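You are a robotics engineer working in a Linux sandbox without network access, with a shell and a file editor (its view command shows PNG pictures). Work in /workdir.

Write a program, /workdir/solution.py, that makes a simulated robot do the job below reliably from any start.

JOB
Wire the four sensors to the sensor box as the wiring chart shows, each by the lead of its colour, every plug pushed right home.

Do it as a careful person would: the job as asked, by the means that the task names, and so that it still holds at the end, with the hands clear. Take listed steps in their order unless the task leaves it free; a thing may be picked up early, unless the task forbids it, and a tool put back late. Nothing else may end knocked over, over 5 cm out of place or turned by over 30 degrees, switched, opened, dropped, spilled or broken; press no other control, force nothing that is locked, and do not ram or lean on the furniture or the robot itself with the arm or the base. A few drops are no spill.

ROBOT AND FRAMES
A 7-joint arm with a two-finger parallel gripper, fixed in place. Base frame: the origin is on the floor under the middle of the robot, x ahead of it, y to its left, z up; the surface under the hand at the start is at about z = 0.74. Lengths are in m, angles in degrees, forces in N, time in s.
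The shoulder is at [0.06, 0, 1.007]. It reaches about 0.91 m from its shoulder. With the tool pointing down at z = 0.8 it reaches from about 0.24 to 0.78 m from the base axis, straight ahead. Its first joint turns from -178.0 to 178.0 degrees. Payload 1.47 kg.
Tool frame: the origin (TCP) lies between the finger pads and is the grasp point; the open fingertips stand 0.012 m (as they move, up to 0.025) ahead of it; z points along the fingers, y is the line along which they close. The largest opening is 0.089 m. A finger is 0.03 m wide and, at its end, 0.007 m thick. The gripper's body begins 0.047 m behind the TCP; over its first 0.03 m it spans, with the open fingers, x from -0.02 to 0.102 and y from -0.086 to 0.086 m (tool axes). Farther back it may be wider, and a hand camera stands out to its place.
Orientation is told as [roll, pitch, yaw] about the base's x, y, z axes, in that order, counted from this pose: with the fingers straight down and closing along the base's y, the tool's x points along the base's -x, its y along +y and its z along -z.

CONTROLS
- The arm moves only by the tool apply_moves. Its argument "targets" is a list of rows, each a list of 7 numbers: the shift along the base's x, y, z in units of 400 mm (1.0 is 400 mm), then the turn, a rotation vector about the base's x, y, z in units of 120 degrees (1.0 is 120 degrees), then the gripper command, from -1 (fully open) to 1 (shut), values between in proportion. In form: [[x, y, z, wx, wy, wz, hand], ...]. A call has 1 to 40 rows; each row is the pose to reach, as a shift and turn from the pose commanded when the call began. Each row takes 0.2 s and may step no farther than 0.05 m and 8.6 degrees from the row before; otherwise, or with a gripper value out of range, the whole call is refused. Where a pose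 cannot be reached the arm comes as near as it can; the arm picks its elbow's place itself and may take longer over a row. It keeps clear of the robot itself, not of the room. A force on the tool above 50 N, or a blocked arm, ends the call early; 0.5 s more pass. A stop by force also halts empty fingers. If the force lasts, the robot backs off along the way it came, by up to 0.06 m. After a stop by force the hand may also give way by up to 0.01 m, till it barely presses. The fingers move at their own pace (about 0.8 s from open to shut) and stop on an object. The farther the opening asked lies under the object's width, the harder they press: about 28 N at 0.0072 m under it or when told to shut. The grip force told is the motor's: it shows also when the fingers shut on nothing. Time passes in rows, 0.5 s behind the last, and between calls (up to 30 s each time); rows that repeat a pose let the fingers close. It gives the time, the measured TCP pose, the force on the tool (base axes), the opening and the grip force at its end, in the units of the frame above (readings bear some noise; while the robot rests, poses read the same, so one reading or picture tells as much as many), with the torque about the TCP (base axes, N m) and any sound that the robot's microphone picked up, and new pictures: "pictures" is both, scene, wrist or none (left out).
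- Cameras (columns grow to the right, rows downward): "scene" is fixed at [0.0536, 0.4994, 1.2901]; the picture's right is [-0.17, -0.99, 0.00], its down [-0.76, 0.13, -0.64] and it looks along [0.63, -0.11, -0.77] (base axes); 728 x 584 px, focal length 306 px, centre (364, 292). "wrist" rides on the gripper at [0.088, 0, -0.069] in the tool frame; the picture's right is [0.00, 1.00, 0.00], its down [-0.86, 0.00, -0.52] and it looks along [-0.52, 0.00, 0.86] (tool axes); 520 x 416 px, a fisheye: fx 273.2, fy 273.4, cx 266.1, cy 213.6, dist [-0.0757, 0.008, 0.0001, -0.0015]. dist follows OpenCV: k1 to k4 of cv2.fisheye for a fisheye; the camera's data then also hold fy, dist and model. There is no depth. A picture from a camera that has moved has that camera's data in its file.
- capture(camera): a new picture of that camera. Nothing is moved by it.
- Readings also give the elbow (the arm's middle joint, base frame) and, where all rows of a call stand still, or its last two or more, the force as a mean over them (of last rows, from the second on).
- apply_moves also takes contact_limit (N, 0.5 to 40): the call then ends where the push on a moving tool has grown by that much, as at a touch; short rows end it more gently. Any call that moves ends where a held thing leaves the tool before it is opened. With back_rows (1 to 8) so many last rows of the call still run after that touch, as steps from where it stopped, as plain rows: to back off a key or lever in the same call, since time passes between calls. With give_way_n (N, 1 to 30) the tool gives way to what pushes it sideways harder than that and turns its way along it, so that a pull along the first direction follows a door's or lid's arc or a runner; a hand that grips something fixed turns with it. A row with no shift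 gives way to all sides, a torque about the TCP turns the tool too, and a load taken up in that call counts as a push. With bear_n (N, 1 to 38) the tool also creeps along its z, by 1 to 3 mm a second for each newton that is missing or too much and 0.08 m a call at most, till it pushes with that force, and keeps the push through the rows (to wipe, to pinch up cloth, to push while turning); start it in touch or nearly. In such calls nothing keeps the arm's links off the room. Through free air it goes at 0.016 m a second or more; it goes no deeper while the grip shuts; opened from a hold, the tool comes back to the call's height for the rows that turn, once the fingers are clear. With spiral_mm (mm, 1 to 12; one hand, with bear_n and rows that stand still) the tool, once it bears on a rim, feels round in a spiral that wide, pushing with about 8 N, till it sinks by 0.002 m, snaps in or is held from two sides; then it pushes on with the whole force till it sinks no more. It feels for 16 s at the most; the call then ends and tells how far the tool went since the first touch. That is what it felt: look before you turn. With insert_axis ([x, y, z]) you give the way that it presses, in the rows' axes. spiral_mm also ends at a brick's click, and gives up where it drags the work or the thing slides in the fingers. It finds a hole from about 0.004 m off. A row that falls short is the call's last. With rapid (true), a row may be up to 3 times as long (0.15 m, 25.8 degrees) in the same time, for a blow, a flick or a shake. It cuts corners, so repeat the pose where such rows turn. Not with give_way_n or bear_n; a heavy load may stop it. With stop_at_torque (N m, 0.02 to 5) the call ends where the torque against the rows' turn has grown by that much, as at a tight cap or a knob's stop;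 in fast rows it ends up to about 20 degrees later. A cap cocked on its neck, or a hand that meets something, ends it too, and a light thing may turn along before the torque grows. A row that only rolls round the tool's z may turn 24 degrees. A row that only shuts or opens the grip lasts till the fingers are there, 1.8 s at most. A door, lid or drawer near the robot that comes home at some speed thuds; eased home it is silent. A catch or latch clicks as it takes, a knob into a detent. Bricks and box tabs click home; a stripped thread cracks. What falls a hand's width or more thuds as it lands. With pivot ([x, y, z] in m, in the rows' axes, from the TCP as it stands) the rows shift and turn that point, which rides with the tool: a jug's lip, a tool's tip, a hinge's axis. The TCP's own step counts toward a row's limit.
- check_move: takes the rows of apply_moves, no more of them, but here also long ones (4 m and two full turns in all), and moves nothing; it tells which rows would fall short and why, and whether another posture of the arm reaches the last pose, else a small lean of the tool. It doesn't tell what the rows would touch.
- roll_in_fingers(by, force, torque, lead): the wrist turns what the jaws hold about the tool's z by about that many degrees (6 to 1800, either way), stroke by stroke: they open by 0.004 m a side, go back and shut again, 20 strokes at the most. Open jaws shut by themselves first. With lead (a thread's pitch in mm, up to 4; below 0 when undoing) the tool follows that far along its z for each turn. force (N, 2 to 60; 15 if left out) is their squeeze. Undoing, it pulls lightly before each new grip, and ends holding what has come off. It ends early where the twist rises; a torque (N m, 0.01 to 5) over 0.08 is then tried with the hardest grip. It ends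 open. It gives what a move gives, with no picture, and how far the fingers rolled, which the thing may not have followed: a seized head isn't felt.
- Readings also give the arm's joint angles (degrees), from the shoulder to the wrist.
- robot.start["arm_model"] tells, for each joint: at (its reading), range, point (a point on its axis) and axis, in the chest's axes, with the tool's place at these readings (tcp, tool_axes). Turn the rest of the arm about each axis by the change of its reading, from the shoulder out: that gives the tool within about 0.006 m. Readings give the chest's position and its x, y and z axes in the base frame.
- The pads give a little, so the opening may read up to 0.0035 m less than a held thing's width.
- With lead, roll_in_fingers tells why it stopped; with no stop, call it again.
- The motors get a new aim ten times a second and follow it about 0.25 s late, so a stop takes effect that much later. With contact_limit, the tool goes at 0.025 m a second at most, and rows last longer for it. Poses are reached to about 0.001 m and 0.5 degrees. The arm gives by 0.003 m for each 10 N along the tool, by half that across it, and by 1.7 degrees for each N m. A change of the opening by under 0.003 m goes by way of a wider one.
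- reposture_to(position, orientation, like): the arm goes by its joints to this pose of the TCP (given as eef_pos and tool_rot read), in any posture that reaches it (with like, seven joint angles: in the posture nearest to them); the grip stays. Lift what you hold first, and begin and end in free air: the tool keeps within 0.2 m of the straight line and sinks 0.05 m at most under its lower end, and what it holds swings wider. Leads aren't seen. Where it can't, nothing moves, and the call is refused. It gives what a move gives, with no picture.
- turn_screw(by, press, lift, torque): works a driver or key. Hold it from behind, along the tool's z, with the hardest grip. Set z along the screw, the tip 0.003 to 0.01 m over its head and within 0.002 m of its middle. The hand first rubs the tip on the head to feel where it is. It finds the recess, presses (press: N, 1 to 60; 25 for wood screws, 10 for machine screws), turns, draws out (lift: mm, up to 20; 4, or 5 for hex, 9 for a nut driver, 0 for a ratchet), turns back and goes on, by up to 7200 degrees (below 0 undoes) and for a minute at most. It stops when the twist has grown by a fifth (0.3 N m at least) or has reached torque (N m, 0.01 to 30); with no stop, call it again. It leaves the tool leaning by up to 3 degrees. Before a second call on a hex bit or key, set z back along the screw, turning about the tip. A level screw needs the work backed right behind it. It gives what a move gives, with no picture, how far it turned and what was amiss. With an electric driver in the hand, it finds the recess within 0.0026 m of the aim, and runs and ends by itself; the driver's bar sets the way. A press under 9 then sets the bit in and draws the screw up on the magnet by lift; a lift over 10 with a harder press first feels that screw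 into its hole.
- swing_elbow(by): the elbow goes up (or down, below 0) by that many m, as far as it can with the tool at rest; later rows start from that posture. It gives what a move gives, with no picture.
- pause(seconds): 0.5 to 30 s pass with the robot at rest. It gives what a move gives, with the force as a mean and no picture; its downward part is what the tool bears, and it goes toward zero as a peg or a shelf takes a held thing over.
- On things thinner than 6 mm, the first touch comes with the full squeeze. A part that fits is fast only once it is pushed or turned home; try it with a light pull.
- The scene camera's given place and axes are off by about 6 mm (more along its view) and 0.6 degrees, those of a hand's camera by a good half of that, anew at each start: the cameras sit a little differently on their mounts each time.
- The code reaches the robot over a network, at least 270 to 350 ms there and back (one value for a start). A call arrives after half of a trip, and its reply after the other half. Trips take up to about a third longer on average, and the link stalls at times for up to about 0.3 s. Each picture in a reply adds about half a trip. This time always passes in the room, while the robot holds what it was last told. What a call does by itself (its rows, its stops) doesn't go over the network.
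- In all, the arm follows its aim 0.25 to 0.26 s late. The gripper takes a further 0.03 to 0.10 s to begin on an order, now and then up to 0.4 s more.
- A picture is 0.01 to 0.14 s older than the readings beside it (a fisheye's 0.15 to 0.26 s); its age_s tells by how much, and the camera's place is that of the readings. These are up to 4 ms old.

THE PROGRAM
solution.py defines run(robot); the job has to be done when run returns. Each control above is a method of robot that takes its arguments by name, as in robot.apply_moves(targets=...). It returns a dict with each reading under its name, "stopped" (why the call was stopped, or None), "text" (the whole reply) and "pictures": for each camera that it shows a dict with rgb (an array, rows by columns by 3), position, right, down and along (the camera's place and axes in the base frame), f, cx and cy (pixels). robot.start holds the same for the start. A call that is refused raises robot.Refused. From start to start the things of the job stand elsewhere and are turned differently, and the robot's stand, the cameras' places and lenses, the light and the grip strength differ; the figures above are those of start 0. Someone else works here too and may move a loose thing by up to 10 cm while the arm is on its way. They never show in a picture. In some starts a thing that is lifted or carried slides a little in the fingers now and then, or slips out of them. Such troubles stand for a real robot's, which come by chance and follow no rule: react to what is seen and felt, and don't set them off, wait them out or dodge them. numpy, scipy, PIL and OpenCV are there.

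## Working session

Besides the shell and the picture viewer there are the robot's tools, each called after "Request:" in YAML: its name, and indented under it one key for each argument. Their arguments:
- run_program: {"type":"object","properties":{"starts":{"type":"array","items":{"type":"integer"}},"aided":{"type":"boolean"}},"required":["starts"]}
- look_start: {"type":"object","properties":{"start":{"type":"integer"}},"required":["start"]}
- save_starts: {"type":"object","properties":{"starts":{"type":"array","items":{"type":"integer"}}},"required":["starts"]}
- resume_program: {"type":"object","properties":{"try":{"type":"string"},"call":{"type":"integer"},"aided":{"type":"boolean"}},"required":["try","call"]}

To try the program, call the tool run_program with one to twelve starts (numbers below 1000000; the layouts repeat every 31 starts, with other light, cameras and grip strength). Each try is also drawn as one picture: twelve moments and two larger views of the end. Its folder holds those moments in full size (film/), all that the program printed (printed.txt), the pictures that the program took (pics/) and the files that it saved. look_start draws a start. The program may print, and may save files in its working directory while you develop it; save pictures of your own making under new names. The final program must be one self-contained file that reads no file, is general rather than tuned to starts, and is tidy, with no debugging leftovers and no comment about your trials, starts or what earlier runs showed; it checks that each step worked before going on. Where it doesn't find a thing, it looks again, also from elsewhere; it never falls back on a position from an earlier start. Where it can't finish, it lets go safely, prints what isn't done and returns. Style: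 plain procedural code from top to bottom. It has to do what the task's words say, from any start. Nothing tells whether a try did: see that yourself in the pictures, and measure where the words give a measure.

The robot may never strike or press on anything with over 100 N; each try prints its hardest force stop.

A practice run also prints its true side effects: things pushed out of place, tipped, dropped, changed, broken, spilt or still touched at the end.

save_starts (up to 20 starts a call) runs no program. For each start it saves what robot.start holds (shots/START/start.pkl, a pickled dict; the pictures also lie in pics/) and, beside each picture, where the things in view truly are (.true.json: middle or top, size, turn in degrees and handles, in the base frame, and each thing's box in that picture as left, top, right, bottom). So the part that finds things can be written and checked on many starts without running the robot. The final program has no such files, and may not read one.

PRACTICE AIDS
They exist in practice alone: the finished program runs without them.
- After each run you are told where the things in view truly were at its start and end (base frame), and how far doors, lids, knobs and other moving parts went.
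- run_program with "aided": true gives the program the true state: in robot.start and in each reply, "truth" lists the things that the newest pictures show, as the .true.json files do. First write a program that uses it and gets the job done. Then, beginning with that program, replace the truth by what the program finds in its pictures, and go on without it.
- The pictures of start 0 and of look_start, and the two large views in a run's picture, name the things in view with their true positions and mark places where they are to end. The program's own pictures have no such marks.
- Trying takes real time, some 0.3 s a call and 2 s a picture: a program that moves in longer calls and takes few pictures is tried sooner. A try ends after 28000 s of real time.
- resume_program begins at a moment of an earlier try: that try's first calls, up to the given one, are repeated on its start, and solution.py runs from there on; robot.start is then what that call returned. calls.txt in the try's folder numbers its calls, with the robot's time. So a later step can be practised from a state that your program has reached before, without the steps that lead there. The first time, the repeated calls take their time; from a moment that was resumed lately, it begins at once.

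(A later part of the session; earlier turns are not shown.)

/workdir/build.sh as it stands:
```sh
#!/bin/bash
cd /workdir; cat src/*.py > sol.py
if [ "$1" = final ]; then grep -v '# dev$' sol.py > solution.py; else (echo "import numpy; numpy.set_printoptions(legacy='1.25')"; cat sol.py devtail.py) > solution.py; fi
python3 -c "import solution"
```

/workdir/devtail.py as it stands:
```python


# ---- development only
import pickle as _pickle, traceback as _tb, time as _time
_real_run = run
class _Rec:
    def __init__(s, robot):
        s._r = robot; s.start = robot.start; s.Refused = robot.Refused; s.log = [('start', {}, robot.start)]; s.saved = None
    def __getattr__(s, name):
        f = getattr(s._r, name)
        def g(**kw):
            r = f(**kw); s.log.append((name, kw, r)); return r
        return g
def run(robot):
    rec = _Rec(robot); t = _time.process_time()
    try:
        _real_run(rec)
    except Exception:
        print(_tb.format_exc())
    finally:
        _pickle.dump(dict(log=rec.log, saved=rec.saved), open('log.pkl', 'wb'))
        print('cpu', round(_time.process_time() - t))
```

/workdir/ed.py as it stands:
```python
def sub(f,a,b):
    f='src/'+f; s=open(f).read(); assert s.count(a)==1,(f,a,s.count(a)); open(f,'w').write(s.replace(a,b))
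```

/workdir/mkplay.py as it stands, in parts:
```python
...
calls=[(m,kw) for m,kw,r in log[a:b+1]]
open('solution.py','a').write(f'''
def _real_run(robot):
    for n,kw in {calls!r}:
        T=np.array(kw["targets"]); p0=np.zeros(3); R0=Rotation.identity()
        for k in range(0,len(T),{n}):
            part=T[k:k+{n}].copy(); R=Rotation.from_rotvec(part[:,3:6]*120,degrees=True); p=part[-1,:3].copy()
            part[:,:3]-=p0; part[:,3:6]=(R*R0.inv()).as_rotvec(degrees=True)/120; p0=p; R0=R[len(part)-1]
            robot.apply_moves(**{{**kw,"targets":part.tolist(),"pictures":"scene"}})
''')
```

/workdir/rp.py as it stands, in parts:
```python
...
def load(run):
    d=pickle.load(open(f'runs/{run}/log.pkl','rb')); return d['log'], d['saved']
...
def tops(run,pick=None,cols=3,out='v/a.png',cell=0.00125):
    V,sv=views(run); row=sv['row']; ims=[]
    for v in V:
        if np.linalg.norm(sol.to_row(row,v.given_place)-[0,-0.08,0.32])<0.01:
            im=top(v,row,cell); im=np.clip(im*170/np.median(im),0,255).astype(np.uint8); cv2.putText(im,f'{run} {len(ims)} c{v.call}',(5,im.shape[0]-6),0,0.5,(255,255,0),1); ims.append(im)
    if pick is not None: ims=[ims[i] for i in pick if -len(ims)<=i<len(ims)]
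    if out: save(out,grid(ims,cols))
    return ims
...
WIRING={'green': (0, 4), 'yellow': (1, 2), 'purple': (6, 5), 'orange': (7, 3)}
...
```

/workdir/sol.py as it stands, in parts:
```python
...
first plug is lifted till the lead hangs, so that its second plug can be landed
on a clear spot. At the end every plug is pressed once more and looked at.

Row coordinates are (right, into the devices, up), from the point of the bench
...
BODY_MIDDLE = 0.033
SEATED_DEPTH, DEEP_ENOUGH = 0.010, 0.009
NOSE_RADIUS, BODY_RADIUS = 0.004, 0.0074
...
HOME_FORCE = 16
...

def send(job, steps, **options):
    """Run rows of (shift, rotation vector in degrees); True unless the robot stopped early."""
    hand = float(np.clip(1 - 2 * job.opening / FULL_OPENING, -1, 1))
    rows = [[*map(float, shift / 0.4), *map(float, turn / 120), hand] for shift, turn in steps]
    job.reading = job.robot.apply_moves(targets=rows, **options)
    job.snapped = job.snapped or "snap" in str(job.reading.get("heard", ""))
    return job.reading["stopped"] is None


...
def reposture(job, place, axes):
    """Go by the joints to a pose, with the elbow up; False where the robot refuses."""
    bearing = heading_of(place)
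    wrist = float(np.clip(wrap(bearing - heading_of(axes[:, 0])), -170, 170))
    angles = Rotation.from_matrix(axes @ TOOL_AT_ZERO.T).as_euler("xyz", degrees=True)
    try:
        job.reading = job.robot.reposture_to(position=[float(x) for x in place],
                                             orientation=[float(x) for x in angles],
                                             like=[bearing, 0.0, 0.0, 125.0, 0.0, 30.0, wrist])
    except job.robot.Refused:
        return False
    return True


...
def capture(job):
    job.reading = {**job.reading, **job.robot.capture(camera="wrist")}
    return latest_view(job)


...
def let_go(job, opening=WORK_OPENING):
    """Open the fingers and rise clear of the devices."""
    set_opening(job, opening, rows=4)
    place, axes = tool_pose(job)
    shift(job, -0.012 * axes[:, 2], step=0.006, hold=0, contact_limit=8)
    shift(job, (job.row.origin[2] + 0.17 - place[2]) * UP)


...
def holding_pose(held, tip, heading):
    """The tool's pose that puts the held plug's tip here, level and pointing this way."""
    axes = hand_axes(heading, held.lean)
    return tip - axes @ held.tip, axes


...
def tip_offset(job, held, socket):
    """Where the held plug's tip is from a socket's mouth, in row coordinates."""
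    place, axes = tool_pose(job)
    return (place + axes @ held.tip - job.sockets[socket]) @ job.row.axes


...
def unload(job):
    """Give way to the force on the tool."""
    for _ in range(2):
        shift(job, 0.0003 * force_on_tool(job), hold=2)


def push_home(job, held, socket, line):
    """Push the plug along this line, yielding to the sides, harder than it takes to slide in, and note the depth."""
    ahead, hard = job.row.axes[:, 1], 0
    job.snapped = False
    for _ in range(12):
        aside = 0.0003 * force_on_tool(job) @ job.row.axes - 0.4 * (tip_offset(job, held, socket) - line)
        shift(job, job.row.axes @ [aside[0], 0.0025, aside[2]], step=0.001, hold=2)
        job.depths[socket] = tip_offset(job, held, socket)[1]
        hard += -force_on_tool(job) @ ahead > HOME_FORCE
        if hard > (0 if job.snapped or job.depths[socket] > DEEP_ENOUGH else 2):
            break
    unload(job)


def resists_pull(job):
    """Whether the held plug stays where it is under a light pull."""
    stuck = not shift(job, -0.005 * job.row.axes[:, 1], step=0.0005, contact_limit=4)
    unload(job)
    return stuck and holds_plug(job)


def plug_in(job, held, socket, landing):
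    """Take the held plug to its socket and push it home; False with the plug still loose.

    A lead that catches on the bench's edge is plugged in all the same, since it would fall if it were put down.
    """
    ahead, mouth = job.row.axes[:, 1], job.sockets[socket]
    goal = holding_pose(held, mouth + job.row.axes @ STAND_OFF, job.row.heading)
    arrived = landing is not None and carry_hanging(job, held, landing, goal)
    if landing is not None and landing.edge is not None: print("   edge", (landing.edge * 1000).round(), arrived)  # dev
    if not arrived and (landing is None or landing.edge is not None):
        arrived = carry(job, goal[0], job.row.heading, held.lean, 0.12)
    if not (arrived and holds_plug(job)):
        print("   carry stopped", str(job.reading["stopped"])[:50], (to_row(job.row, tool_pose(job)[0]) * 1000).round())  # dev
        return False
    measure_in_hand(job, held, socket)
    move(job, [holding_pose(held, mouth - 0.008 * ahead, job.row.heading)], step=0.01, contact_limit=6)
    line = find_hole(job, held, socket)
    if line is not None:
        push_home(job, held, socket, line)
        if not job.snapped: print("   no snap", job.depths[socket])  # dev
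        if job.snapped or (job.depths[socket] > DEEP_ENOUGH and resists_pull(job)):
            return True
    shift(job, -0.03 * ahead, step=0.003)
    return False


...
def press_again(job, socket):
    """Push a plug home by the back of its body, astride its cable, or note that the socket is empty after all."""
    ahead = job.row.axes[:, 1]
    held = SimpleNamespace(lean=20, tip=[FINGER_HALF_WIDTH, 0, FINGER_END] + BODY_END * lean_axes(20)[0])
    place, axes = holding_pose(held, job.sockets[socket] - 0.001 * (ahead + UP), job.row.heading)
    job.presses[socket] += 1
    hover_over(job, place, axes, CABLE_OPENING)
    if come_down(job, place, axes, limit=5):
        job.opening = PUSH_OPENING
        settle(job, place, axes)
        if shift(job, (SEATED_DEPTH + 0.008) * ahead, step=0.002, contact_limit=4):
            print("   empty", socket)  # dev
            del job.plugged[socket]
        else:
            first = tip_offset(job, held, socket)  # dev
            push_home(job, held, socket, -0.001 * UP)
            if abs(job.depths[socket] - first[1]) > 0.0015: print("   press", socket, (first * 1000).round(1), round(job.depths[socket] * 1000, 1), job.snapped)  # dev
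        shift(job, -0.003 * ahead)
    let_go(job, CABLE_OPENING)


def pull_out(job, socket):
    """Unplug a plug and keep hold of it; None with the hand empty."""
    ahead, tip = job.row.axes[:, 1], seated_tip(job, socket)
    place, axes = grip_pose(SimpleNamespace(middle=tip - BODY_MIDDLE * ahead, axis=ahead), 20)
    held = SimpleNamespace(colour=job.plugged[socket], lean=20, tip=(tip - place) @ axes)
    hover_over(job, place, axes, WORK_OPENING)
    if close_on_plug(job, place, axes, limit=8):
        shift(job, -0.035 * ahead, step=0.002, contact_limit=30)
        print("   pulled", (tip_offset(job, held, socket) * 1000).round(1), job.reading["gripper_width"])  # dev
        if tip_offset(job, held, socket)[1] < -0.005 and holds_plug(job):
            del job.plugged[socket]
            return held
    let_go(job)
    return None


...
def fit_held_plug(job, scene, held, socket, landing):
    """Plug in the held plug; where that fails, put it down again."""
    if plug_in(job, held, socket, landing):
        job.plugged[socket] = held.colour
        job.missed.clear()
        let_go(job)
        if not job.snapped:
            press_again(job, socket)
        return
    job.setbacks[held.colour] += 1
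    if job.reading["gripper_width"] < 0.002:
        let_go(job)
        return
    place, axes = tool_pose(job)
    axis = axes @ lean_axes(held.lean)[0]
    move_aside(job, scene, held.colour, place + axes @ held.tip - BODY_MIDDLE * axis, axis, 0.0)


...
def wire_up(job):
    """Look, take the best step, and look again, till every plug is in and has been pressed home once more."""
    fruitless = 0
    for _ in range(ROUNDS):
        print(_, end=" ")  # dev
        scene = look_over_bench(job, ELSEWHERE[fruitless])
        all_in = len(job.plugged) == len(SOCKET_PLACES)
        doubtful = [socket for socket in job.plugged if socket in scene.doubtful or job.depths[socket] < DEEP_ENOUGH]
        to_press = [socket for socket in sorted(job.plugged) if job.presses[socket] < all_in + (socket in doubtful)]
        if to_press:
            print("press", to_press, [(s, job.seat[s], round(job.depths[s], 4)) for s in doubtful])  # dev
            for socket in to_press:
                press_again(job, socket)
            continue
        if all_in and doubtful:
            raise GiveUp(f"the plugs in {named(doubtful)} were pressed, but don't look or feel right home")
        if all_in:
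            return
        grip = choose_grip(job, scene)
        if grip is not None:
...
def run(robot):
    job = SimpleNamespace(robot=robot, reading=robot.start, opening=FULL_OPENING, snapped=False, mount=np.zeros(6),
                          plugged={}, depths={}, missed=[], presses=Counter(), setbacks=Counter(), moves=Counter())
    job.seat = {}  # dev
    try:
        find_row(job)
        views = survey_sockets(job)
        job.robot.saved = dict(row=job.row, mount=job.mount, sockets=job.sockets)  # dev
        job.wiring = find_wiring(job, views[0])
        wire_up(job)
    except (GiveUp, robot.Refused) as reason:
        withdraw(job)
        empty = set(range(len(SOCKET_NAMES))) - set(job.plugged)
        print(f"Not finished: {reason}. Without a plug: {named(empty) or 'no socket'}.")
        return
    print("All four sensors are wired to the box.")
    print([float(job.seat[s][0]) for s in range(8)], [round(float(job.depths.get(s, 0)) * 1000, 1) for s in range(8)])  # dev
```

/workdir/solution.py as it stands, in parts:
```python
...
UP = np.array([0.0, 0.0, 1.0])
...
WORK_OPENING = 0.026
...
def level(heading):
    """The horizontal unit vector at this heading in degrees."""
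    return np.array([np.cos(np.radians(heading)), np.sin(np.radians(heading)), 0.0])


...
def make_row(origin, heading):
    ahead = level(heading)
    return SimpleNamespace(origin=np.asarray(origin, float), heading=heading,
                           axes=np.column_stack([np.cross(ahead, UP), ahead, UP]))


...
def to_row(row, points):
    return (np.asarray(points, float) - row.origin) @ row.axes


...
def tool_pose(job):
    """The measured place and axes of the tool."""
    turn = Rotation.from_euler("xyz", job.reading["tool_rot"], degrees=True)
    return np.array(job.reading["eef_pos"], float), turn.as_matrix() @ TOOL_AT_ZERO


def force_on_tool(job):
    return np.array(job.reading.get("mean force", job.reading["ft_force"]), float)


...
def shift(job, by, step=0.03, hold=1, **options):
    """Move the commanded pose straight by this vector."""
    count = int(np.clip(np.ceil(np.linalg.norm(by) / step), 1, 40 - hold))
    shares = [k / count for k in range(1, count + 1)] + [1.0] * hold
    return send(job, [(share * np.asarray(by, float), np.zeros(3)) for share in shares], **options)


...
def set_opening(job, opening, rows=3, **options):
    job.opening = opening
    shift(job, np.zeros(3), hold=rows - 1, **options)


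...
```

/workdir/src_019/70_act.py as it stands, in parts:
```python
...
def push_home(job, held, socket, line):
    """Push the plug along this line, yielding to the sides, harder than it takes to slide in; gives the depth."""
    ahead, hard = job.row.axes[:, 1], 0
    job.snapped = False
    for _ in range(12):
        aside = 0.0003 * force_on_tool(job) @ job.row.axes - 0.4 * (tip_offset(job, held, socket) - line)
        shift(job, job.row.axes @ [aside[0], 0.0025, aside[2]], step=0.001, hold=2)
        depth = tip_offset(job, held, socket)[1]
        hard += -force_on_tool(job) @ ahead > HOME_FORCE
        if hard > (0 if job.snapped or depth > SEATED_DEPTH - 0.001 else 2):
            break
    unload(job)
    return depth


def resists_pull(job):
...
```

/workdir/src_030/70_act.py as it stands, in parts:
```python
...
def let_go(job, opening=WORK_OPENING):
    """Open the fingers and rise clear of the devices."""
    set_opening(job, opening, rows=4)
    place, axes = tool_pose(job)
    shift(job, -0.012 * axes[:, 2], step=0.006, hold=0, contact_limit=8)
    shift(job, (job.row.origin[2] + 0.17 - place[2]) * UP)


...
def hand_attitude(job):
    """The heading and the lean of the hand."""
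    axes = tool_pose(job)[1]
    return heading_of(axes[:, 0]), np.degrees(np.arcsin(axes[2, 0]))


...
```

```bash
cd /workdir; python3 - <<'E'
from ed import sub
sub('70_act.py','''    """Open the fingers and rise clear of the devices."""
    set_opening(job, opening, rows=4)
    place, axes = tool_pose(job)
    shift(job, -0.012 * axes[:, 2], step=0.006, hold=0, contact_limit=8)
    shift(job, (job.row.origin[2] + 0.17 - place[2]) * UP)
''','''    """Open the fingers and rise clear of the devices, stepping out of a loop of cable that catches on a finger."""
    set_opening(job, opening, rows=4)
    shift(job, -0.012 * tool_pose(job)[1][:, 2], step=0.006, hold=0, contact_limit=8)
    for step in (-0.035, 0.07, -0.035, -0.035):
        if shift(job, (0.19 - to_row(job.row, tool_pose(job)[0])[2]) * UP, step=0.005, contact_limit=3):
            return
        place = to_row(job.row, tool_pose(job)[0])
        print("   caught", (place * 1000).round(), force_on_tool(job).round(1))  # dev
        aside = step * level(hand_attitude(job)[0]) @ job.row.axes
        aside[1] = min(aside[1], max(-0.03 - place[1], 0))
        shift(job, -np.clip(place[2] - 0.05, 0, 0.04) * UP, step=0.005, contact_limit=3)
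        shift(job, job.row.axes @ aside, step=0.005, contact_limit=3)
    shift(job, (0.19 - to_row(job.row, tool_pose(job)[0])[2]) * UP)
''')
E
cat > mkfn.py <<'E'
# resume harness: run a snippet with the job of an earlier run
import sys
from rp import *
run=sys.argv[1]; log,sv=load(run); code=sys.argv[2].replace(';;','\n    ')
open('solution.py','a').write(f'''
def _real_run(robot):
    job = SimpleNamespace(robot=robot, reading=robot.start, opening=WORK_OPENING, snapped=False, mount=np.array({sv['mount'].tolist()}),
        plugged={{}}, depths=dict.fromkeys(range(8), 0.011), missed=[], presses=Counter(), setbacks=Counter(), moves=Counter(), seat={{}}, bench_rgb=np.array([150.,150,140]))
    job.row = make_row({sv['row'].origin.tolist()}, {sv['row'].heading}); job.sockets = np.array({sv['sockets'].tolist()}); job.wiring = {WIRING}
    robot.saved = dict(row=job.row, mount=job.mount, sockets=job.sockets)
    {code}
''')
E
python3 - <<'E'
import rp,sol,numpy as np
for run,a,b in (('030_start139',196,204),('030_start138',231,239),('030_start147',274,282)):
    log,sv=rp.load(run); print(run)
    for i in range(a,b):
        n,kw,r=log[i]
        print(i,n,len(kw.get('targets',[])),kw.get('contact_limit'),(sol.to_row(sv['row'],r['eef_pos'])*1000).round(),np.round(r['tool_rot']),np.round(r['ft_force'],1),r['gripper_width'],r.get('heard'),str(r['stopped'])[:30])
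E
```

```text
030_start139
196 apply_moves 5 None [-122. -147.   25.] [  0.   0. 156.] [0.  0.9 1.1] 0.0042 None None
197 apply_moves 14 4 [ -16. -166.  111.] [  0.   0. 105.] [0.4 1.8 0. ] 0.0042 None None
198 apply_moves 4 4 [ -38. -154.   61.] [ -0.  -0. 106.] [-0.8 -0.6  0.6] 0.0042 None None
199 apply_moves 8 3 [ -38. -154.   26.] [ -0.  -0. 106.] [-0.4 -0.5  0.4] 0.0042 None None
200 apply_moves 4 None [ -38. -154.   27.] [ -0.  -0. 106.] [-0.1 -1.1 -0.5] 0.0255 None None
201 apply_moves 2 8 [ -38. -153.   39.] [ -0.  -0. 106.] [ 0.  -0.2  0.3] 0.0255 None None
202 apply_moves 6 None [ -42. -151.  174.] [ -0.  -1. 106.] [  7.   18.7 -18.1] 0.0243 None None
203 reposture_to 0 None [-131. -249.  205.] [   0.   20. -135.] [ 0.1  0.4 -0.6] 0.0261 pop None
030_start138
231 apply_moves 7 3 [ 52. -93.  30.] [ -0.  20. 160.] [ 0.1 -0.2 -0.1] 0.0154 None None
232 apply_moves 34 4 [  52. -102.  192.] [ -0.  20. 160.] [ 1.1  1.  -3. ] 0.0154 None stopped in row 8: the force on
233 apply_moves 13 4 [  21. -160.   80.] [ -0.  20. 153.] [ 2.   1.5 -1.4] 0.0154 None stopped in row 9: the force on
234 apply_moves 11 3 [  20. -159.   36.] [  0.  20. 153.] [0.9 0.3 0.3] 0.0154 None stopped in row 11: the force o
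235 apply_moves 4 None [  20. -158.   36.] [ -0.  20. 153.] [1.6 3.3 0.4] 0.0257 None None
236 apply_moves 3 8 [  17. -160.   47.] [  0.  20. 153.] [2.3 1.9 0. ] 0.0257 None None
237 apply_moves 6 None [  17. -162.  181.] [  0.  20. 153.] [0.6 0.9 0.2] 0.0257 pop None
238 reposture_to 0 None [-130. -249.  205.] [   0.   20. -135.] [ 0.3  0.4 -0.5] 0.0257 None None
030_start147
274 apply_moves 5 None [-21. -27.  63.] [  -0.   18. -135.] [-11.2 -12.7  -0.3] 0.0146 None None
275 apply_moves 5 None [-21. -26.  63.] [   0.   18. -135.] [-15.1 -16.4   1.1] 0.0146 snap None
276 apply_moves 3 None [-21. -26.  63.] [  -0.   19. -135.] [-5.2 -6.4 -5.1] 0.0146 None None
277 apply_moves 3 None [-21. -27.  63.] [  -0.   19. -135.] [-2.5 -1.8 -6.5] 0.0146 None None
278 apply_moves 4 None [-21. -27.  63.] [  -0.   19. -135.] [-1.1 -1.7 -0.5] 0.0259 None None
279 apply_moves 3 8 [-20. -28.  79.] [  -0.   20. -135.] [-1.5 -2.2 -2. ] 0.0259 None None
280 apply_moves 5 None [-21. -27. 187.] [  -0.   20. -135.] [-0.1 -0.3  0.3] 0.0259 pop None
281 reposture_to 0 None [-130. -249.  205.] [   0.   20. -135.] [ 0.2 -0.5  1. ] 0.0259 None None
```

```bash
cd /workdir; ./build.sh; python3 mkfn.py 030_start139 "let_go(job);;print(job.reading['text'][-300:]);;look_over_bench(job,(0,0,0))"
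```

```text
(no output)
```

Request:
resume_program:
  try: "030_start139"
  call: 199

```text
start 139: the program ran to its end; ended at 634 s after 10 calls; force stops 0; side effects: none; picture: runs/033_start139/film.png
truly, at the start (base frame, m): green lead middle [0.541, 0.33, 0.744]; green plug middle [0.46, 0.401, 0.747], turned -121.0 degrees; green plug middle [0.483, 0.441, 0.747], turned 60.0 degrees; yellow lead middle [0.56, 0.266, 0.743]; yellow plug middle [0.433, 0.278, 0.747], turned 81.0 degrees; yellow plug middle [0.445, 0.322, 0.748], turned -14.0 degrees; purple lead middle [0.174, 0.51, 0.743]; purple plug middle [0.27, 0.424, 0.747], turned 60.0 degrees; purple plug middle [0.294, 0.463, 0.747], turned 61.0 degrees; orange lead middle [0.232, 0.572, 0.743]; orange plug middle [0.344, 0.51, 0.747], turned 73.0 degrees; orange plug middle [0.359, 0.553, 0.747], turned 72.0 degrees; blue case middle [0.679, 0.148, 0.748], turned -42.0 degrees
truly, at the end (base frame, m): green lead middle [0.456, 0.292, 0.745]; green plug middle [0.481, 0.39, 0.748], turned -175.0 degrees; green plug middle [0.451, 0.415, 0.748], turned 9.0 degrees; yellow lead middle [0.284, 0.486, 0.76]; yellow plug middle [0.338, 0.607, 0.78], turned 158.0 degrees; yellow plug middle [0.4, 0.544, 0.781], turned 150.0 degrees; purple lead middle [0.281, 0.489, 0.743]; purple plug middle [0.32, 0.367, 0.748], turned 30.0 degrees; purple plug middle [0.338, 0.381, 0.748], turned -170.0 degrees; orange lead middle [0.445, 0.349, 0.762]; orange plug middle [0.61, 0.334, 0.78], turned 135.0 degrees; orange plug middle [0.429, 0.515, 0.78], turned 129.0 degrees; blue case middle [0.679, 0.148, 0.748], turned -42.0 degrees; orange case middle [0.764, 0.233,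 0.748], turned -49.0 degrees
truly, parts that move: brown mailer left inner wall turns from 90 (shut) to 0 (open) degrees: -0 at the start, -0 to -0 on the way, -0 at the end; brown mailer left wall top turns from 90 (shut) to 0 (open) degrees: -0 at the start, -0 to -0 on the way, -0 at the end
   caught [ -38. -152.  131.] [-0.1  1.4 -2.1]
 0.01]
gripper_width: 0.0258
finger_force: 0.0
joint angles: [66.4, 12.7, -5.2, 107.4, 1.3, 59.8, 134.9]
elbow: [0.1125, 0.1057, 1.2827]
joints allow a turn about the tool's z of: [40.0, -320.0]
chest position: [-0.0001, 0.0001, 1.0069]
chest axes: [[1.0, 0.0, 0.0], [0.0, 1.0, 0.0], [0.0, 0.0, 1.0]]
cpu 7
```

```bash
cd /workdir; ./build.sh; python3 mkfn.py 030_start138 "let_go(job);;look_over_bench(job,(0,0,0))"; python3 -c "
import rp
rp.tops('033_start139',cols=1)"
```

```text
(no output)
```

Request:
resume_program:
  try: "030_start138"
  call: 234

```text
start 138: the program ran to its end; ended at 683 s after 13 calls; force stops 0; side effects: none; picture: runs/034_start138/film.png
truly, at the start (base frame, m): green lead middle [0.583, 0.2, 0.747]; green plug middle [0.497, 0.293, 0.747], turned 46.0 degrees; green plug middle [0.54, 0.312, 0.748], turned -16.0 degrees; yellow lead middle [0.516, 0.169, 0.743]; yellow plug middle [0.4, 0.225, 0.747], turned 60.0 degrees; yellow plug middle [0.424, 0.255, 0.747], turned 57.0 degrees; purple lead middle [0.301, 0.408, 0.743]; purple plug middle [0.412, 0.344, 0.747], turned 72.0 degrees; purple plug middle [0.428, 0.387, 0.747], turned 73.0 degrees; orange lead middle [0.184, 0.527, 0.743]; orange plug middle [0.292, 0.459, 0.747], turned 71.0 degrees; orange plug middle [0.309, 0.502, 0.747], turned 69.0 degrees; blue case middle [0.679, 0.078, 0.748],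 turned -42.0 degrees
truly, at the end (base frame, m): green lead middle [0.307, 0.445, 0.763]; green plug middle [0.278, 0.596, 0.78], turned -46.0 degrees; green plug middle [0.459, 0.415, 0.78], turned 136.0 degrees; yellow lead middle [0.51, 0.175, 0.744]; yellow plug middle [0.445, 0.272, 0.748], turned -134.0 degrees; yellow plug middle [0.42, 0.265, 0.748], turned 52.0 degrees; purple lead middle [0.29, 0.406, 0.743]; purple plug middle [0.369, 0.309, 0.747], turned -120.0 degrees; purple plug middle [0.431, 0.389, 0.748], turned -105.0 degrees; orange lead middle [0.435, 0.288, 0.775]; orange plug middle [0.608, 0.264, 0.78], turned 131.0 degrees; orange plug middle [0.429, 0.443, 0.78], turned 124.0 degrees; blue case middle [0.679, 0.078, 0.748], turned -42.0 degrees; orange case middle [0.764, 0.163, 0.748], turned -49.0 degrees
truly, parts that move: brown mailer left inner wall turns from 90 (shut) to 0 (open) degrees: -0 at the start, -0 to -0 on the way, -0 at the end; brown mailer left wall top turns from 90 (shut) to 0 (open) degrees: -0 at the start, -0 to -0 on the way, -0 at the end
   caught [  17. -159.  107.] [ 2.2  2.1 -1.5]
   caught [   7. -162.  103.] [ 4.2  0.7 -2.5]
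cpu 7
```

View /workdir/v/a.png

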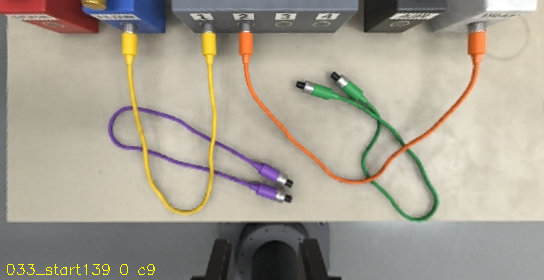

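```bash
cd /workdir; ./build.sh; python3 mkfn.py 030_start147 "let_go(job);;look_over_bench(job,(0,0,0))"
```

```text
(no output)
```

Request:
resume_program:
  try: "030_start147"
  call: 277

```text
start 147: the program ran to its end; ended at 880 s after 10 calls; force stops 0; side effects: none; picture: runs/035_start147/film.png
truly, at the start (base frame, m): green lead middle [0.499, 0.219, 0.744]; green plug middle [0.402, 0.303, 0.747], turned -137.0 degrees; green plug middle [0.427, 0.322, 0.747], turned -134.0 degrees; yellow lead middle [0.467, 0.165, 0.744]; yellow plug middle [0.348, 0.205, 0.747], turned 65.0 degrees; yellow plug middle [0.357, 0.228, 0.747], turned 71.0 degrees; purple lead middle [0.251, 0.425, 0.752]; purple plug middle [0.333, 0.339, 0.747], turned -135.0 degrees; purple plug middle [0.366, 0.373, 0.747], turned 45.0 degrees; orange lead middle [0.125, 0.521, 0.743]; orange plug middle [0.232, 0.451, 0.747], turned -130.0 degrees; orange plug middle [0.25, 0.493, 0.747], turned 69.0 degrees; blue case middle [0.608, 0.078, 0.748], turned -42.0 degrees
truly, at the end (base frame, m): green lead middle [0.278, 0.452, 0.777]; green plug middle [0.207, 0.596, 0.78], turned 133.0 degrees; green plug middle [0.387, 0.414, 0.781], turned 147.0 degrees; yellow lead middle [0.465, 0.252, 0.743]; yellow plug middle [0.339, 0.231, 0.748], turned 90.0 degrees; yellow plug middle [0.339, 0.272, 0.748], turned -97.0 degrees; purple lead middle [0.38, 0.262, 0.763]; purple plug middle [0.479, 0.324, 0.779], turned -52.0 degrees; purple plug middle [0.417, 0.384, 0.781], turned -37.0 degrees; orange lead middle [0.375, 0.28, 0.771]; orange plug middle [0.539, 0.264, 0.78], turned 133.0 degrees; orange plug middle [0.357, 0.445, 0.781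], turned 133.0 degrees; blue case middle [0.608, 0.078, 0.748], turned -42.0 degrees; orange case middle [0.693, 0.163, 0.748], turned -49.0 degrees
truly, parts that move: brown mailer left inner wall turns from 90 (shut) to 0 (open) degrees: -0 at the start, -0 to -0 on the way, -0 at the end; brown mailer left outer wall turns from 90 (shut) to 0 (open) degrees: -0 at the start, -0 to -0 on the way, -0 at the end; brown mailer left front ear turns from 90 (shut) to 0 (open) degrees: -0 at the start, -0 to -0 on the way, -0 at the end
   caught [-19. -29.  92.] [-1.3 -2.4 -3.1]
cpu 9
```

```bash
cd /workdir; cat t6.py t7.py; grep -h "   press " runs/0{14,16,17,20,22,24,30}_*/printed.txt | head -40; grep -H "^[0-9]* press" runs/0{22,24,30}_*/printed.txt | grep -v "\[\]$" | cut -c1-220
```

```text
import glob,re,rp,sol,numpy as np
np.set_printoptions(legacy='1.25',suppress=True,linewidth=200)
for r in sorted(glob.glob('runs/0[23][024]_start*')):
    if r[5:8] not in('022','024','030'): continue
    run=r[5:]; log,sv=rp.load(run); ev=[]
    for i,(n,kw,x) in enumerate(log):
        h=str(x.get('heard','') or '')
        if h and 'eef_pos' in x:
            p=sol.to_row(sv['row'],x['eef_pos']); k=int(np.argmin(abs(sol.SOCKET_PLACES-p[0]))); w=x['gripper_width']
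            at=abs(sol.SOCKET_PLACES[k]-p[0])<0.006 and p[2]<0.07 and p[1]>-0.07
            if h=='snap' and at and w>0.013: continue
            if h=='pop' and kw.get('contact_limit')==30: continue
            ev.append(f"{i}:{h}"+(f"@{k}" if at else '')+f" w{w*1000:.0f}")
    T=open(r+'/printed.txt').read()
    if ev or 'empty' in T: print(run,ev,re.findall(r'empty \d',T))
for run,s in(('030_start151',1),('030_start147',3)):
    log,sv=rp.load(run); print(run)
    rows=[(i,x) for i,(n,kw,x) in enumerate(log) if 'eef_pos' in x and i>len(log)-200 and abs(x['gripper_width']-0.010)<0.002 and abs(sol.to_row(sv['row'],x['eef_pos'])[0]-sol.SOCKET_PLACES[s])<0.01][:17]
    for i,x in rows[2:]: print(i,((np.array(x['eef_pos'])-sv['sockets'][s])@sv['row'].axes*1000).round(1),(np.array(x.get('mean force',x['ft_force']))@sv['row'].axes).round(1))
import glob,re,rp,sol,numpy as np
np.set_printoptions(legacy='1.25',suppress=True,linewidth=200)
F=[]
for r in sorted(glob.glob('runs/030_start*')):
    run=r[5:]; log,sv=rp.load(run); A=sv['row'].axes
    f=lambda x:(np.array(x.get('mean force',x['ft_force']))@A)
    for i,(n,kw,x) in enumerate(log):
        if 'snap' in str(x.get('heard','')): F.append((-f(log[i-1][2])[1],-f(x)[1]))
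        if str(x.get('heard',''))=='pop' and kw.get('contact_limit')!=30:
            print(run)
            for j in range(i-4,i+2):
                m,k,y=log[j]; print('  ',j,m,k.get('contact_limit'),str(y['stopped'])[:18],(sol.to_row(sv['row'],y['eef_pos'])*1000).round(),f(y).round(1),y['gripper_width'],y.get('heard',''))
F=np.array(F); print(len(F),np.percentile(F,[5,25,50,75,95,100],axis=0).round(1).T)
   press 6 4.0 False
   press 6 6.7 False
   press 6 7.0 False
   press 7 5.5 False
   press 7 6.7 False
   press 7 6.9 False
   press 0 1.9 False
   press 5 1.1 False
   press 6 1.1 False
   press 7 5.8 False
   press 0 5.7 False
   press 0 4.3 False
   press 0 2.5 False
   press 2 2.1 False
   press 2 2.9 False
   press 2 2.0 False
   press 4 1.3 False
   press 6 6.6 False
   press 6 7.4 False
   press 6 7.1 False
   press 7 6.8 False
   press 7 6.9 False
   press 7 7.2 False
   press 1 2.6 False
   press 4 1.3 False
   press 0 4.2 False
   press 0 5.6 False
   press 0 4.9 False
   press 3 7.1 False
   press 3 6.2 False
   press 3 7.7 False
   press 5 7.5 False
   press 5 6.2 False
   press 0 3.5 False
   press 0 2.0 False
   press 1 4.2 False
   press 1 2.1 False
   press 1 3.9 False
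   press 4 2.0 False
   press 5 4.0 False
runs/022_start62/printed.txt:7 press [6] [(6, (-0.8, 0.65), 0.0084)]
runs/022_start76/printed.txt:10 press [3] [(3, (-3.1, 0.66), 0.0137)]
runs/022_start77/printed.txt:8 press [2] [(2, (-2.8, 0.59), 0.0095)]
runs/022_start82/printed.txt:2 press [1] [(1, (-1.2, 0.64), 0.0084)]
runs/022_start82/printed.txt:11 press [0, 1, 2, 3, 4, 5, 6, 7] [(0, (-0.7, 0.65), 0.0087)]
runs/022_start84/printed.txt:2 press [6] [(6, (-0.0, 0.56), 0.0087)]
runs/022_start84/printed.txt:5 press [2] [(2, (-0.3, 0.62), 0.0089)]
runs/022_start84/printed.txt:7 press [2] [(2, (-5.1, 0.68), 0.0112)]
runs/022_start84/printed.txt:11 press [3] [(3, (-0.9, 0.63), 0.0089)]
runs/022_start85/printed.txt:8 press [1] [(1, (-1.1, 0.63), 0.0089)]
runs/024_start107/printed.txt:9 press [3] [(3, (0.2, 0.64), 0.0089)]
runs/024_start115/printed.txt:10 press [3] [(3, (-1.0, 0.66), 0.0078)]
runs/024_start99/printed.txt:2 press [4] [(4, (-1.4, 0.61), 0.0084)]
runs/030_start138/printed.txt:7 press [3] [(3, (3.3, 0.09), 0.0097)]
runs/030_start139/printed.txt:1 press [1] [(1, (-0.9, 0.63), 0.0088)]
runs/030_start139/printed.txt:9 press [2] [(2, (3.5, 0.09), 0.0101)]
runs/030_start139/printed.txt:18 press [1] [(1, (-2.7, 0.64), 0.0109)]
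runs/030_start145/printed.txt:6 press [1] [(1, (0.1, 0.6), 0.0088)]
runs/030_start146/printed.txt:2 press [6] [(6, (-1.5, 0.62), 0.0084)]
runs/030_start147/printed.txt:2 press [4] [(4, (-0.9, 0.63), 0.0087)]
runs/030_start147/printed.txt:11 press [3, 4] [(4, (2.7, 0.09), 0.0108), (3, (-1.7, 0.55), 0.0083)]
runs/030_start147/printed.txt:20 press [3] [(3, (-2.7, 0.65), 0.0245)]
runs/030_start150/printed.txt:5 press [4] [(4, (-0.2, 0.7), 0.009)]
runs/030_start150/printed.txt:11 press [2] [(2, (-1.0, 0.65), 0.0088)]
```

```bash
cd /workdir; python3 t6.py 2>&1 | cut -c1-220; python3 t7.py | tail -3;  grep -H "   press " runs/0{22,24,30}_*/printed.txt | cut -c1-120 | head -60
```

```text
022_start83 ['209:thud, thud w26'] []
024_start114 ['235:thud, thud w26'] []
030_start125 ['99:thud, thud w4'] []
030_start138 ['237:pop w26'] ['empty 3']
030_start139 ['203:pop w26'] ['empty 2']
030_start147 ['280:pop w26'] ['empty 4']
030_start151 ['117:snap@3 w11', '173:snap@7 w10'] []
030_start151
358 [ -0.6 -67.7  15.5] [ 1.1 -1.4  0.9]
359 [ -0.5 -67.7  15.8] [ 0.2 -0.9  0.1]
360 [ -0.5 -57.2  15.8] [-0.6 -1.   0.2]
361 [ -0.3 -56.1  15.4] [ 0.4 -8.4  2.9]
362 [ -0.1 -55.9  15.5] [ 0.5 -8.9  1.4]
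363 [ -0.1 -55.7  15.5] [  0.7 -14.5   2.9]
364 [  0.9 -46.3  21. ] [-0.7 -4.3  2.2]
365 [  0.2 -45.1  19.8] [-0.4 -4.3  4.2]
030_start147
555 [  0.4 -67.6  15.7] [-0.1 -3.9  2.8]
556 [ -0.2 -67.8  15.7] [-0.1 -2.3  3.5]
557 [  0.  -66.3  15.9] [-0.3 -2.7  2.8]
558 [ -0.2 -65.8  16.3] [ 0.6 -5.   2.7]
559 [  0.  -64.7  16.1] [-0.1 -6.3  2.7]
560 [ -0.4 -62.9  16.7] [ 0.5 -7.2  2.4]
561 [ -0.3 -61.2  16.7] [-0.2 -9.4  2. ]
562 [ -0.4 -59.4  16.7] [-0.  -9.8  2.4]
563 [ -0.4 -57.4  17.2] [ 0.2 -9.9  2.4]
564 [  0.  -55.2  17.6] [  0.1 -11.    2.7]
565 [  0.  -51.8  19. ] [ 0.3 -9.3  2.8]
566 [ -0.2 -49.4  19.5] [ 0.4 -9.8  3. ]
567 [ -0.2 -47.5  19.2] [ -0.3 -12.3   4.6]
568 [ -0.3 -45.1  19.7] [  0.4 -11.9   4.4]
569 [ -0.2 -42.2  20.4] [  0.6 -12.6   5.6]
   281 reposture_to None None [-130. -249.  205.] [ 0.5 -0.2  1. ] 0.0259 
100 [[10.  10.8 12.1 12.9 15.1 21.3]
 [ 9.7  9.9 10.2 10.7 14.7 21.1]]
runs/022_start76/printed.txt:   press 3 [-0.4  7.5 -2.1] 10.7 False
runs/022_start82/printed.txt:   press 7 [ 0.4  8.3 -2.2] 10.4 False
runs/022_start84/printed.txt:   press 2 [-0.3  6.  -1.2] 11.3 False
runs/024_start107/printed.txt:   press 1 [ 0.9  7.5 -1.5] 11.2 False
runs/024_start107/printed.txt:   press 4 [ 0.7  9.2 -1.1] 10.8 False
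runs/024_start115/printed.txt:   press 5 [ 0.5 -2.  -2.2] 11.3 False
runs/030_start133/printed.txt:   press 2 [-0.3  9.7 -1.3] 11.3 False
runs/030_start138/printed.txt:   press 7 [ 0.7  9.6 -1.1] 11.1 False
runs/030_start139/printed.txt:   press 1 [-0.8  8.4 -1.3] 10.4 False
runs/030_start139/printed.txt:   press 0 [-1.5 -0.  -3.1] 10.6 False
runs/030_start139/printed.txt:   press 3 [-0.3  8.1 -1.1] 10.9 False
runs/030_start145/printed.txt:   press 1 [-0.9  9.1 -1.9] 11.0 False
runs/030_start146/printed.txt:   press 3 [ 0.5 -0.2 -2.6] 10.8 False
runs/030_start147/printed.txt:   press 3 [-0.4  9.3 -2.5] 10.9 False
runs/030_start147/printed.txt:   press 3 [ 0.2  0.6 -1.4] 24.5 False
runs/030_start147/printed.txt:   press 4 [-0.6  3.  -1.9] 10.2 False
runs/030_start147/printed.txt:   press 5 [-0.2  9.4 -1.8] 11.1 False
runs/030_start147/printed.txt:   press 3 [ 0.2  0.7 -1.7] 25.6 False
runs/030_start151/printed.txt:   press 3 [-0.   6.2 -2.8] 11.6 True
runs/030_start151/printed.txt:   press 7 [-0.5  8.7 -2.1] 11.1 True
runs/030_start151/printed.txt:   press 1 [-0.4  9.8 -1. ] 35.1 False
```

```bash
cd /workdir; grep -H "no snap" runs/0{14,16,17,20,22,24,30}_*/printed.txt; python3 - <<'E'
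import glob,rp,sol,numpy as np
np.set_printoptions(legacy='1.25',suppress=True,linewidth=200)
run='030_start151'; log,sv=rp.load(run); A=sv['row'].axes
for a,b,s in ((94,122,3),(358,372,1)):
  for i in range(a,b):
    n,kw,x=log[i]
    print(i,n[:5],len(kw.get('targets',[])),kw.get('contact_limit'),((np.array(x['eef_pos'])-sv['sockets'][s])@A*1000).round(1),(np.array(x.get('mean force',x['ft_force']))@A).round(1),x['gripper_width'],x['finger_force'],x.get('heard',''))
E
for r in runs/030_start*; do python3 - $r <<'E'
import sys,rp,numpy as np
log,sv=rp.load(sys.argv[1][5:]); print(sys.argv[1], max(x.get('finger_force',0) for n,k,x in log))
E
done
```

```text
runs/016_start16/printed.txt:   no snap 0.013543971415449416
runs/020_start49/printed.txt:   no snap 0.023282820753641905
runs/024_start108/printed.txt:   no snap 0.014349225571024906
runs/030_start151/printed.txt:   no snap 0.010076045894987147
runs/030_start151/printed.txt:   no snap 0.01431952889825621
94 apply 5 None [ -0.6 -25.9  19.9] [ -0.4 -15.   -1.8] 0.0147 19.9 
95 apply 5 None [ -0.4 -25.5  20. ] [ -0.9 -17.6  -0.9] 0.0147 20.0 
96 apply 3 None [ -0.3 -25.7  22.3] [-0.7 -9.1 -2.1] 0.0147 19.8 
97 apply 3 None [ -0.1 -26.1  23.6] [-0.8 -4.7 -1.6] 0.0147 19.7 
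98 apply 11 4 [  0.1 -26.8  27.9] [-0.5  0.6  0.6] 0.0147 19.9 
99 apply 3 None [  0.  -26.7  28.3] [-0.3  0.7 -1.4] 0.0147 19.0 
100 apply 3 None [ -0.1 -26.8  28.4] [-0.4 -0.4 -0.4] 0.0147 20.1 
101 apply 4 None [  0.  -26.9  28.3] [-0.1 -0.2 -0.1] 0.0265 0.0 
102 apply 2 8 [ -0.3 -31.2  39.1] [-0.6  0.3  0. ] 0.0265 0.1 
103 apply 5 None [  0.  -30.5 140.8] [-0.  -0.8 -0.4] 0.0265 0.0 
104 apply 3 None [ -1.3 -66.8  85.5] [-0.2 -0.6 -0.1] 0.0183 0.0 
105 apply 3 None [  2.  -83.6  54.7] [ 0.   0.2 -0.1] 0.0183 0.0 
106 apply 2 None [ -0.5 -81.1  53.8] [0.  0.3 0.2] 0.0183 0.0 
107 apply 7 5 [ -1.3 -72.7  28.8] [ 1.3  0.2 -0.2] 0.0183 0.1 
108 apply 4 5 [ -0.1 -68.7  15. ] [-0.4 -1.1 -0.3] 0.0183 0.0 
109 apply 3 None [  0.7 -68.2  15.4] [0.2 0.1 0. ] 0.0104 0.1 
110 apply 2 None [  0.7 -68.2  15.4] [0.4 0.4 0.4] 0.0104 0.1 
111 apply 2 None [  0.3 -67.4  16.6] [ 0.   0.6 -0.2] 0.0104 0.1 
112 apply 2 None [ -0.6 -68.1  15.5] [-0.4  0.8  0.3] 0.0104 0.1 
113 apply 10 4 [ -0.3 -60.8  14.1] [ 0.4 -1.1 -0.4] 0.0104 0.0 
114 apply 5 None [ -0.8 -60.6  14.8] [-0.3 -3.3 -0.9] 0.0104 0.7 
115 apply 5 None [ -0.6 -59.8  13. ] [-0.  -8.  -0.6] 0.0104 0.0 
116 apply 5 None [ -0.4 -59.6  13.9] [ -0.4 -10.8  -1.1] 0.0104 0.5 
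117 apply 5 None [ -0.7 -55.7  15. ] [ 0.5 -9.9 -0.9] 0.0108 0.2 snap
118 apply 5 None [ -0.6 -55.2  15. ] [  0.1 -13.8   1. ] 0.0108 0.1 
119 apply 5 None [ -0.4 -55.   15.1] [ -0.8 -19.1   1.7] 0.0108 0.2 
120 apply 3 None [ -0.6 -55.6  15.7] [-0.1 -6.9 -3. ] 0.0108 0.2 
121 apply 3 None [ -0.5 -56.1  17.2] [ 0.2 -4.  -2.1] 0.0108 0.2 
358 apply 2 None [ -0.6 -67.7  15.5] [ 1.1 -1.4  0.9] 0.0103 0.1 
359 apply 2 None [ -0.5 -67.7  15.8] [ 0.2 -0.9  0.1] 0.0103 0.6 
360 apply 10 4 [ -0.5 -57.2  15.8] [-0.6 -1.   0.2] 0.0103 0.0 
361 apply 5 None [ -0.3 -56.1  15.4] [ 0.4 -8.4  2.9] 0.0111 0.9 
362 apply 5 None [ -0.1 -55.9  15.5] [ 0.5 -8.9  1.4] 0.0111 0.6 
363 apply 5 None [ -0.1 -55.7  15.5] [  0.7 -14.5   2.9] 0.0113 0.6 
364 apply 5 None [  0.9 -46.3  21. ] [-0.7 -4.3  2.2] 0.0102 0.7 
365 apply 5 None [  0.2 -45.1  19.8] [-0.4 -4.3  4.2] 0.0117 1.6 
366 apply 5 None [ -0.2 -43.7  18.9] [-0.2 -4.8  4.8] 0.0126 5.5 
367 apply 5 None [ -0.3 -43.2  18.2] [-0.4 -7.5  5.9] 0.0128 6.0 
368 apply 5 None [ -0.3 -40.7  18.8] [-1.  -7.7  5. ] 0.0136 7.1 
369 apply 5 None [ -0.2 -38.7  19.1] [-0.2 -8.2  4.6] 0.0136 6.9 
370 apply 5 None [ -0.1 -36.1  20.3] [-1.  -8.1  4.6] 0.0136 7.1 
371 apply 5 None [  0.1 -33.9  20.4] [-1.1 -9.7  5.8] 0.0135 8.9 
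runs/030_start125 29.0
runs/030_start130 28.5
runs/030_start133 28.7
runs/030_start138 28.8
runs/030_start139 28.7
runs/030_start140 25.6
runs/030_start144 27.7
runs/030_start145 28.8
runs/030_start146 28.7
runs/030_start147 28.8
runs/030_start150 28.7
runs/030_start151 20.7
```

```bash
cd /workdir; python3 - <<'E'
from ed import sub
sub('20_motion.py','''def send(job, steps, **options):''','''def listen(job, reply):
    """Note the snap of a plug that goes home; after the pop of one that comes out, none is trusted any more."""
    heard = str(reply.get("heard", ""))
    job.snapped = job.snapped or "snap" in heard
    if "pop" in heard:
        print("   POP")  # dev
        job.unsure = set(job.plugged)
    return reply


def send(job, steps, **options):''')
sub('20_motion.py','''    job.reading = job.robot.apply_moves(targets=rows, **options)
    job.snapped = job.snapped or "snap" in str(job.reading.get("heard", ""))
''','''    job.reading = listen(job, job.robot.apply_moves(targets=rows, **options))
''')
sub('20_motion.py','''        job.reading = job.robot.reposture_to(position=[float(x) for x in place],
                                             orientation=[float(x) for x in angles],
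                                             like=[bearing, 0.0, 0.0, 125.0, 0.0, 30.0, wrist])
    except job.robot.Refused:
        return False
    return True
''','''        reply = job.robot.reposture_to(position=[float(x) for x in place], orientation=[float(x) for x in angles],
                                       like=[bearing, 0.0, 0.0, 125.0, 0.0, 30.0, wrist])
    except job.robot.Refused:
        return False
    job.reading = listen(job, reply)
    return True
''')
sub('30_camera.py','''**job.robot.capture(camera="wrist")}''','''**listen(job, job.robot.capture(camera="wrist"))}''')
sub('10_head.py','''SEATED_DEPTH, DEEP_ENOUGH = 0.010, 0.009''','''SEATED_DEPTH, DEEP_ENOUGH, SLID_PAST = 0.010, 0.009, 0.017''')
sub('10_head.py','''on a clear spot. At the end every plug is pressed once more and looked at.
''','''on a clear spot. A plug counts as home once it has snapped in and looks seated;
any other is pressed again from behind.
''')
sub('70_act.py','''harder than it takes to slide in, and note the depth."""''','''harder than it takes to slide in; whether it is home."""''')
sub('70_act.py','''        job.depths[socket] = tip_offset(job, held, socket)[1]
        hard += -force_on_tool(job) @ ahead > HOME_FORCE
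        if hard > (0 if job.snapped or job.depths[socket] > DEEP_ENOUGH else 2):
            break
    unload(job)
''','''        depth = tip_offset(job, held, socket)[1]
        hard += -force_on_tool(job) @ ahead > HOME_FORCE
        if hard > (0 if job.snapped or depth > DEEP_ENOUGH else 2) or depth > SLID_PAST:
            break
    job.depths[socket] = depth  # dev
    unload(job)
    return job.snapped or depth > DEEP_ENOUGH
''')
sub('70_act.py','''    if line is not None:
        push_home(job, held, socket, line)
        if not job.snapped: print("   no snap", job.depths[socket])  # dev
        if job.snapped or (job.depths[socket] > DEEP_ENOUGH and resists_pull(job)):
            return True
''','''    if line is not None and push_home(job, held, socket, line) and (job.snapped or resists_pull(job)):
        if not job.snapped: print("   no snap", job.depths[socket])  # dev
        return True
    print("   not home", line is not None and job.depths[socket])  # dev
''')
sub('70_act.py','''    place, axes = holding_pose(held, job.sockets[socket] - 0.001 * (ahead + UP), job.row.heading)''',
'''    place, axes = holding_pose(held, job.sockets[socket] - 0.001 * ahead - 0.002 * UP, job.row.heading)''')
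sub('70_act.py','''        else:
            first = tip_offset(job, held, socket)  # dev
            push_home(job, held, socket, -0.001 * UP)
            if abs(job.depths[socket] - first[1]) > 0.0015: print("   press", socket, (first * 1000).round(1), round(job.depths[socket] * 1000, 1), job.snapped)  # dev
''','''        elif push_home(job, held, socket, -0.002 * UP):
            job.unsure.discard(socket)
        print("   press", socket, round(job.depths.get(socket, 0) * 1000, 1), job.snapped)  # dev
''')
sub('70_act.py','''        shift(job, -0.035 * ahead, step=0.002, contact_limit=30)
''','''        unsure = job.unsure
        shift(job, -0.035 * ahead, step=0.002, contact_limit=30)
        job.unsure = unsure | {socket}
''')
sub('90_run.py','''        job.missed.clear()
        let_go(job)
        if not job.snapped:
            press_again(job, socket)
        return
''','''        job.unsure = job.unsure - {socket} if job.snapped else job.unsure | {socket}
        job.missed.clear()
        let_go(job)
        return
''')
sub('90_run.py','''till every plug is in and has been pressed home once more."""''','''till every plug is in and seen to be home."""''')
sub('90_run.py','''        doubtful = [socket for socket in job.plugged if socket in scene.doubtful or job.depths[socket] < DEEP_ENOUGH]
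        to_press = [socket for socket in sorted(job.plugged) if job.presses[socket] < all_in + (socket in doubtful)]
        if to_press:
            print("press", to_press, [(s, job.seat[s], round(job.depths[s], 4)) for s in doubtful])  # dev
''','''        doubtful = [socket for socket in sorted(job.plugged) if socket in scene.doubtful or socket in job.unsure]
        to_press = [socket for socket in doubtful if job.presses[socket] < 1 + all_in]
        if to_press:
            print("press", [(s, job.seat[s], s in job.unsure) for s in doubtful])  # dev
''')
sub('90_run.py','''                          plugged={}, depths={}, missed=[], presses=Counter(), setbacks=Counter(), moves=Counter())
    job.seat = {}  # dev''','''                          plugged={}, unsure=set(), missed=[], presses=Counter(), setbacks=Counter(), moves=Counter())
    job.seat, job.depths = {}, {}  # dev''')
E
sed -i 's/depths=dict.fromkeys(range(8), 0.011),/depths=dict.fromkeys(range(8), 0.011), unsure=set(),/' mkstep.py mkfn.py; ./build.sh; grep -n "job.depths" sol.py | grep -v "# dev"
```

```text
(no output)
```

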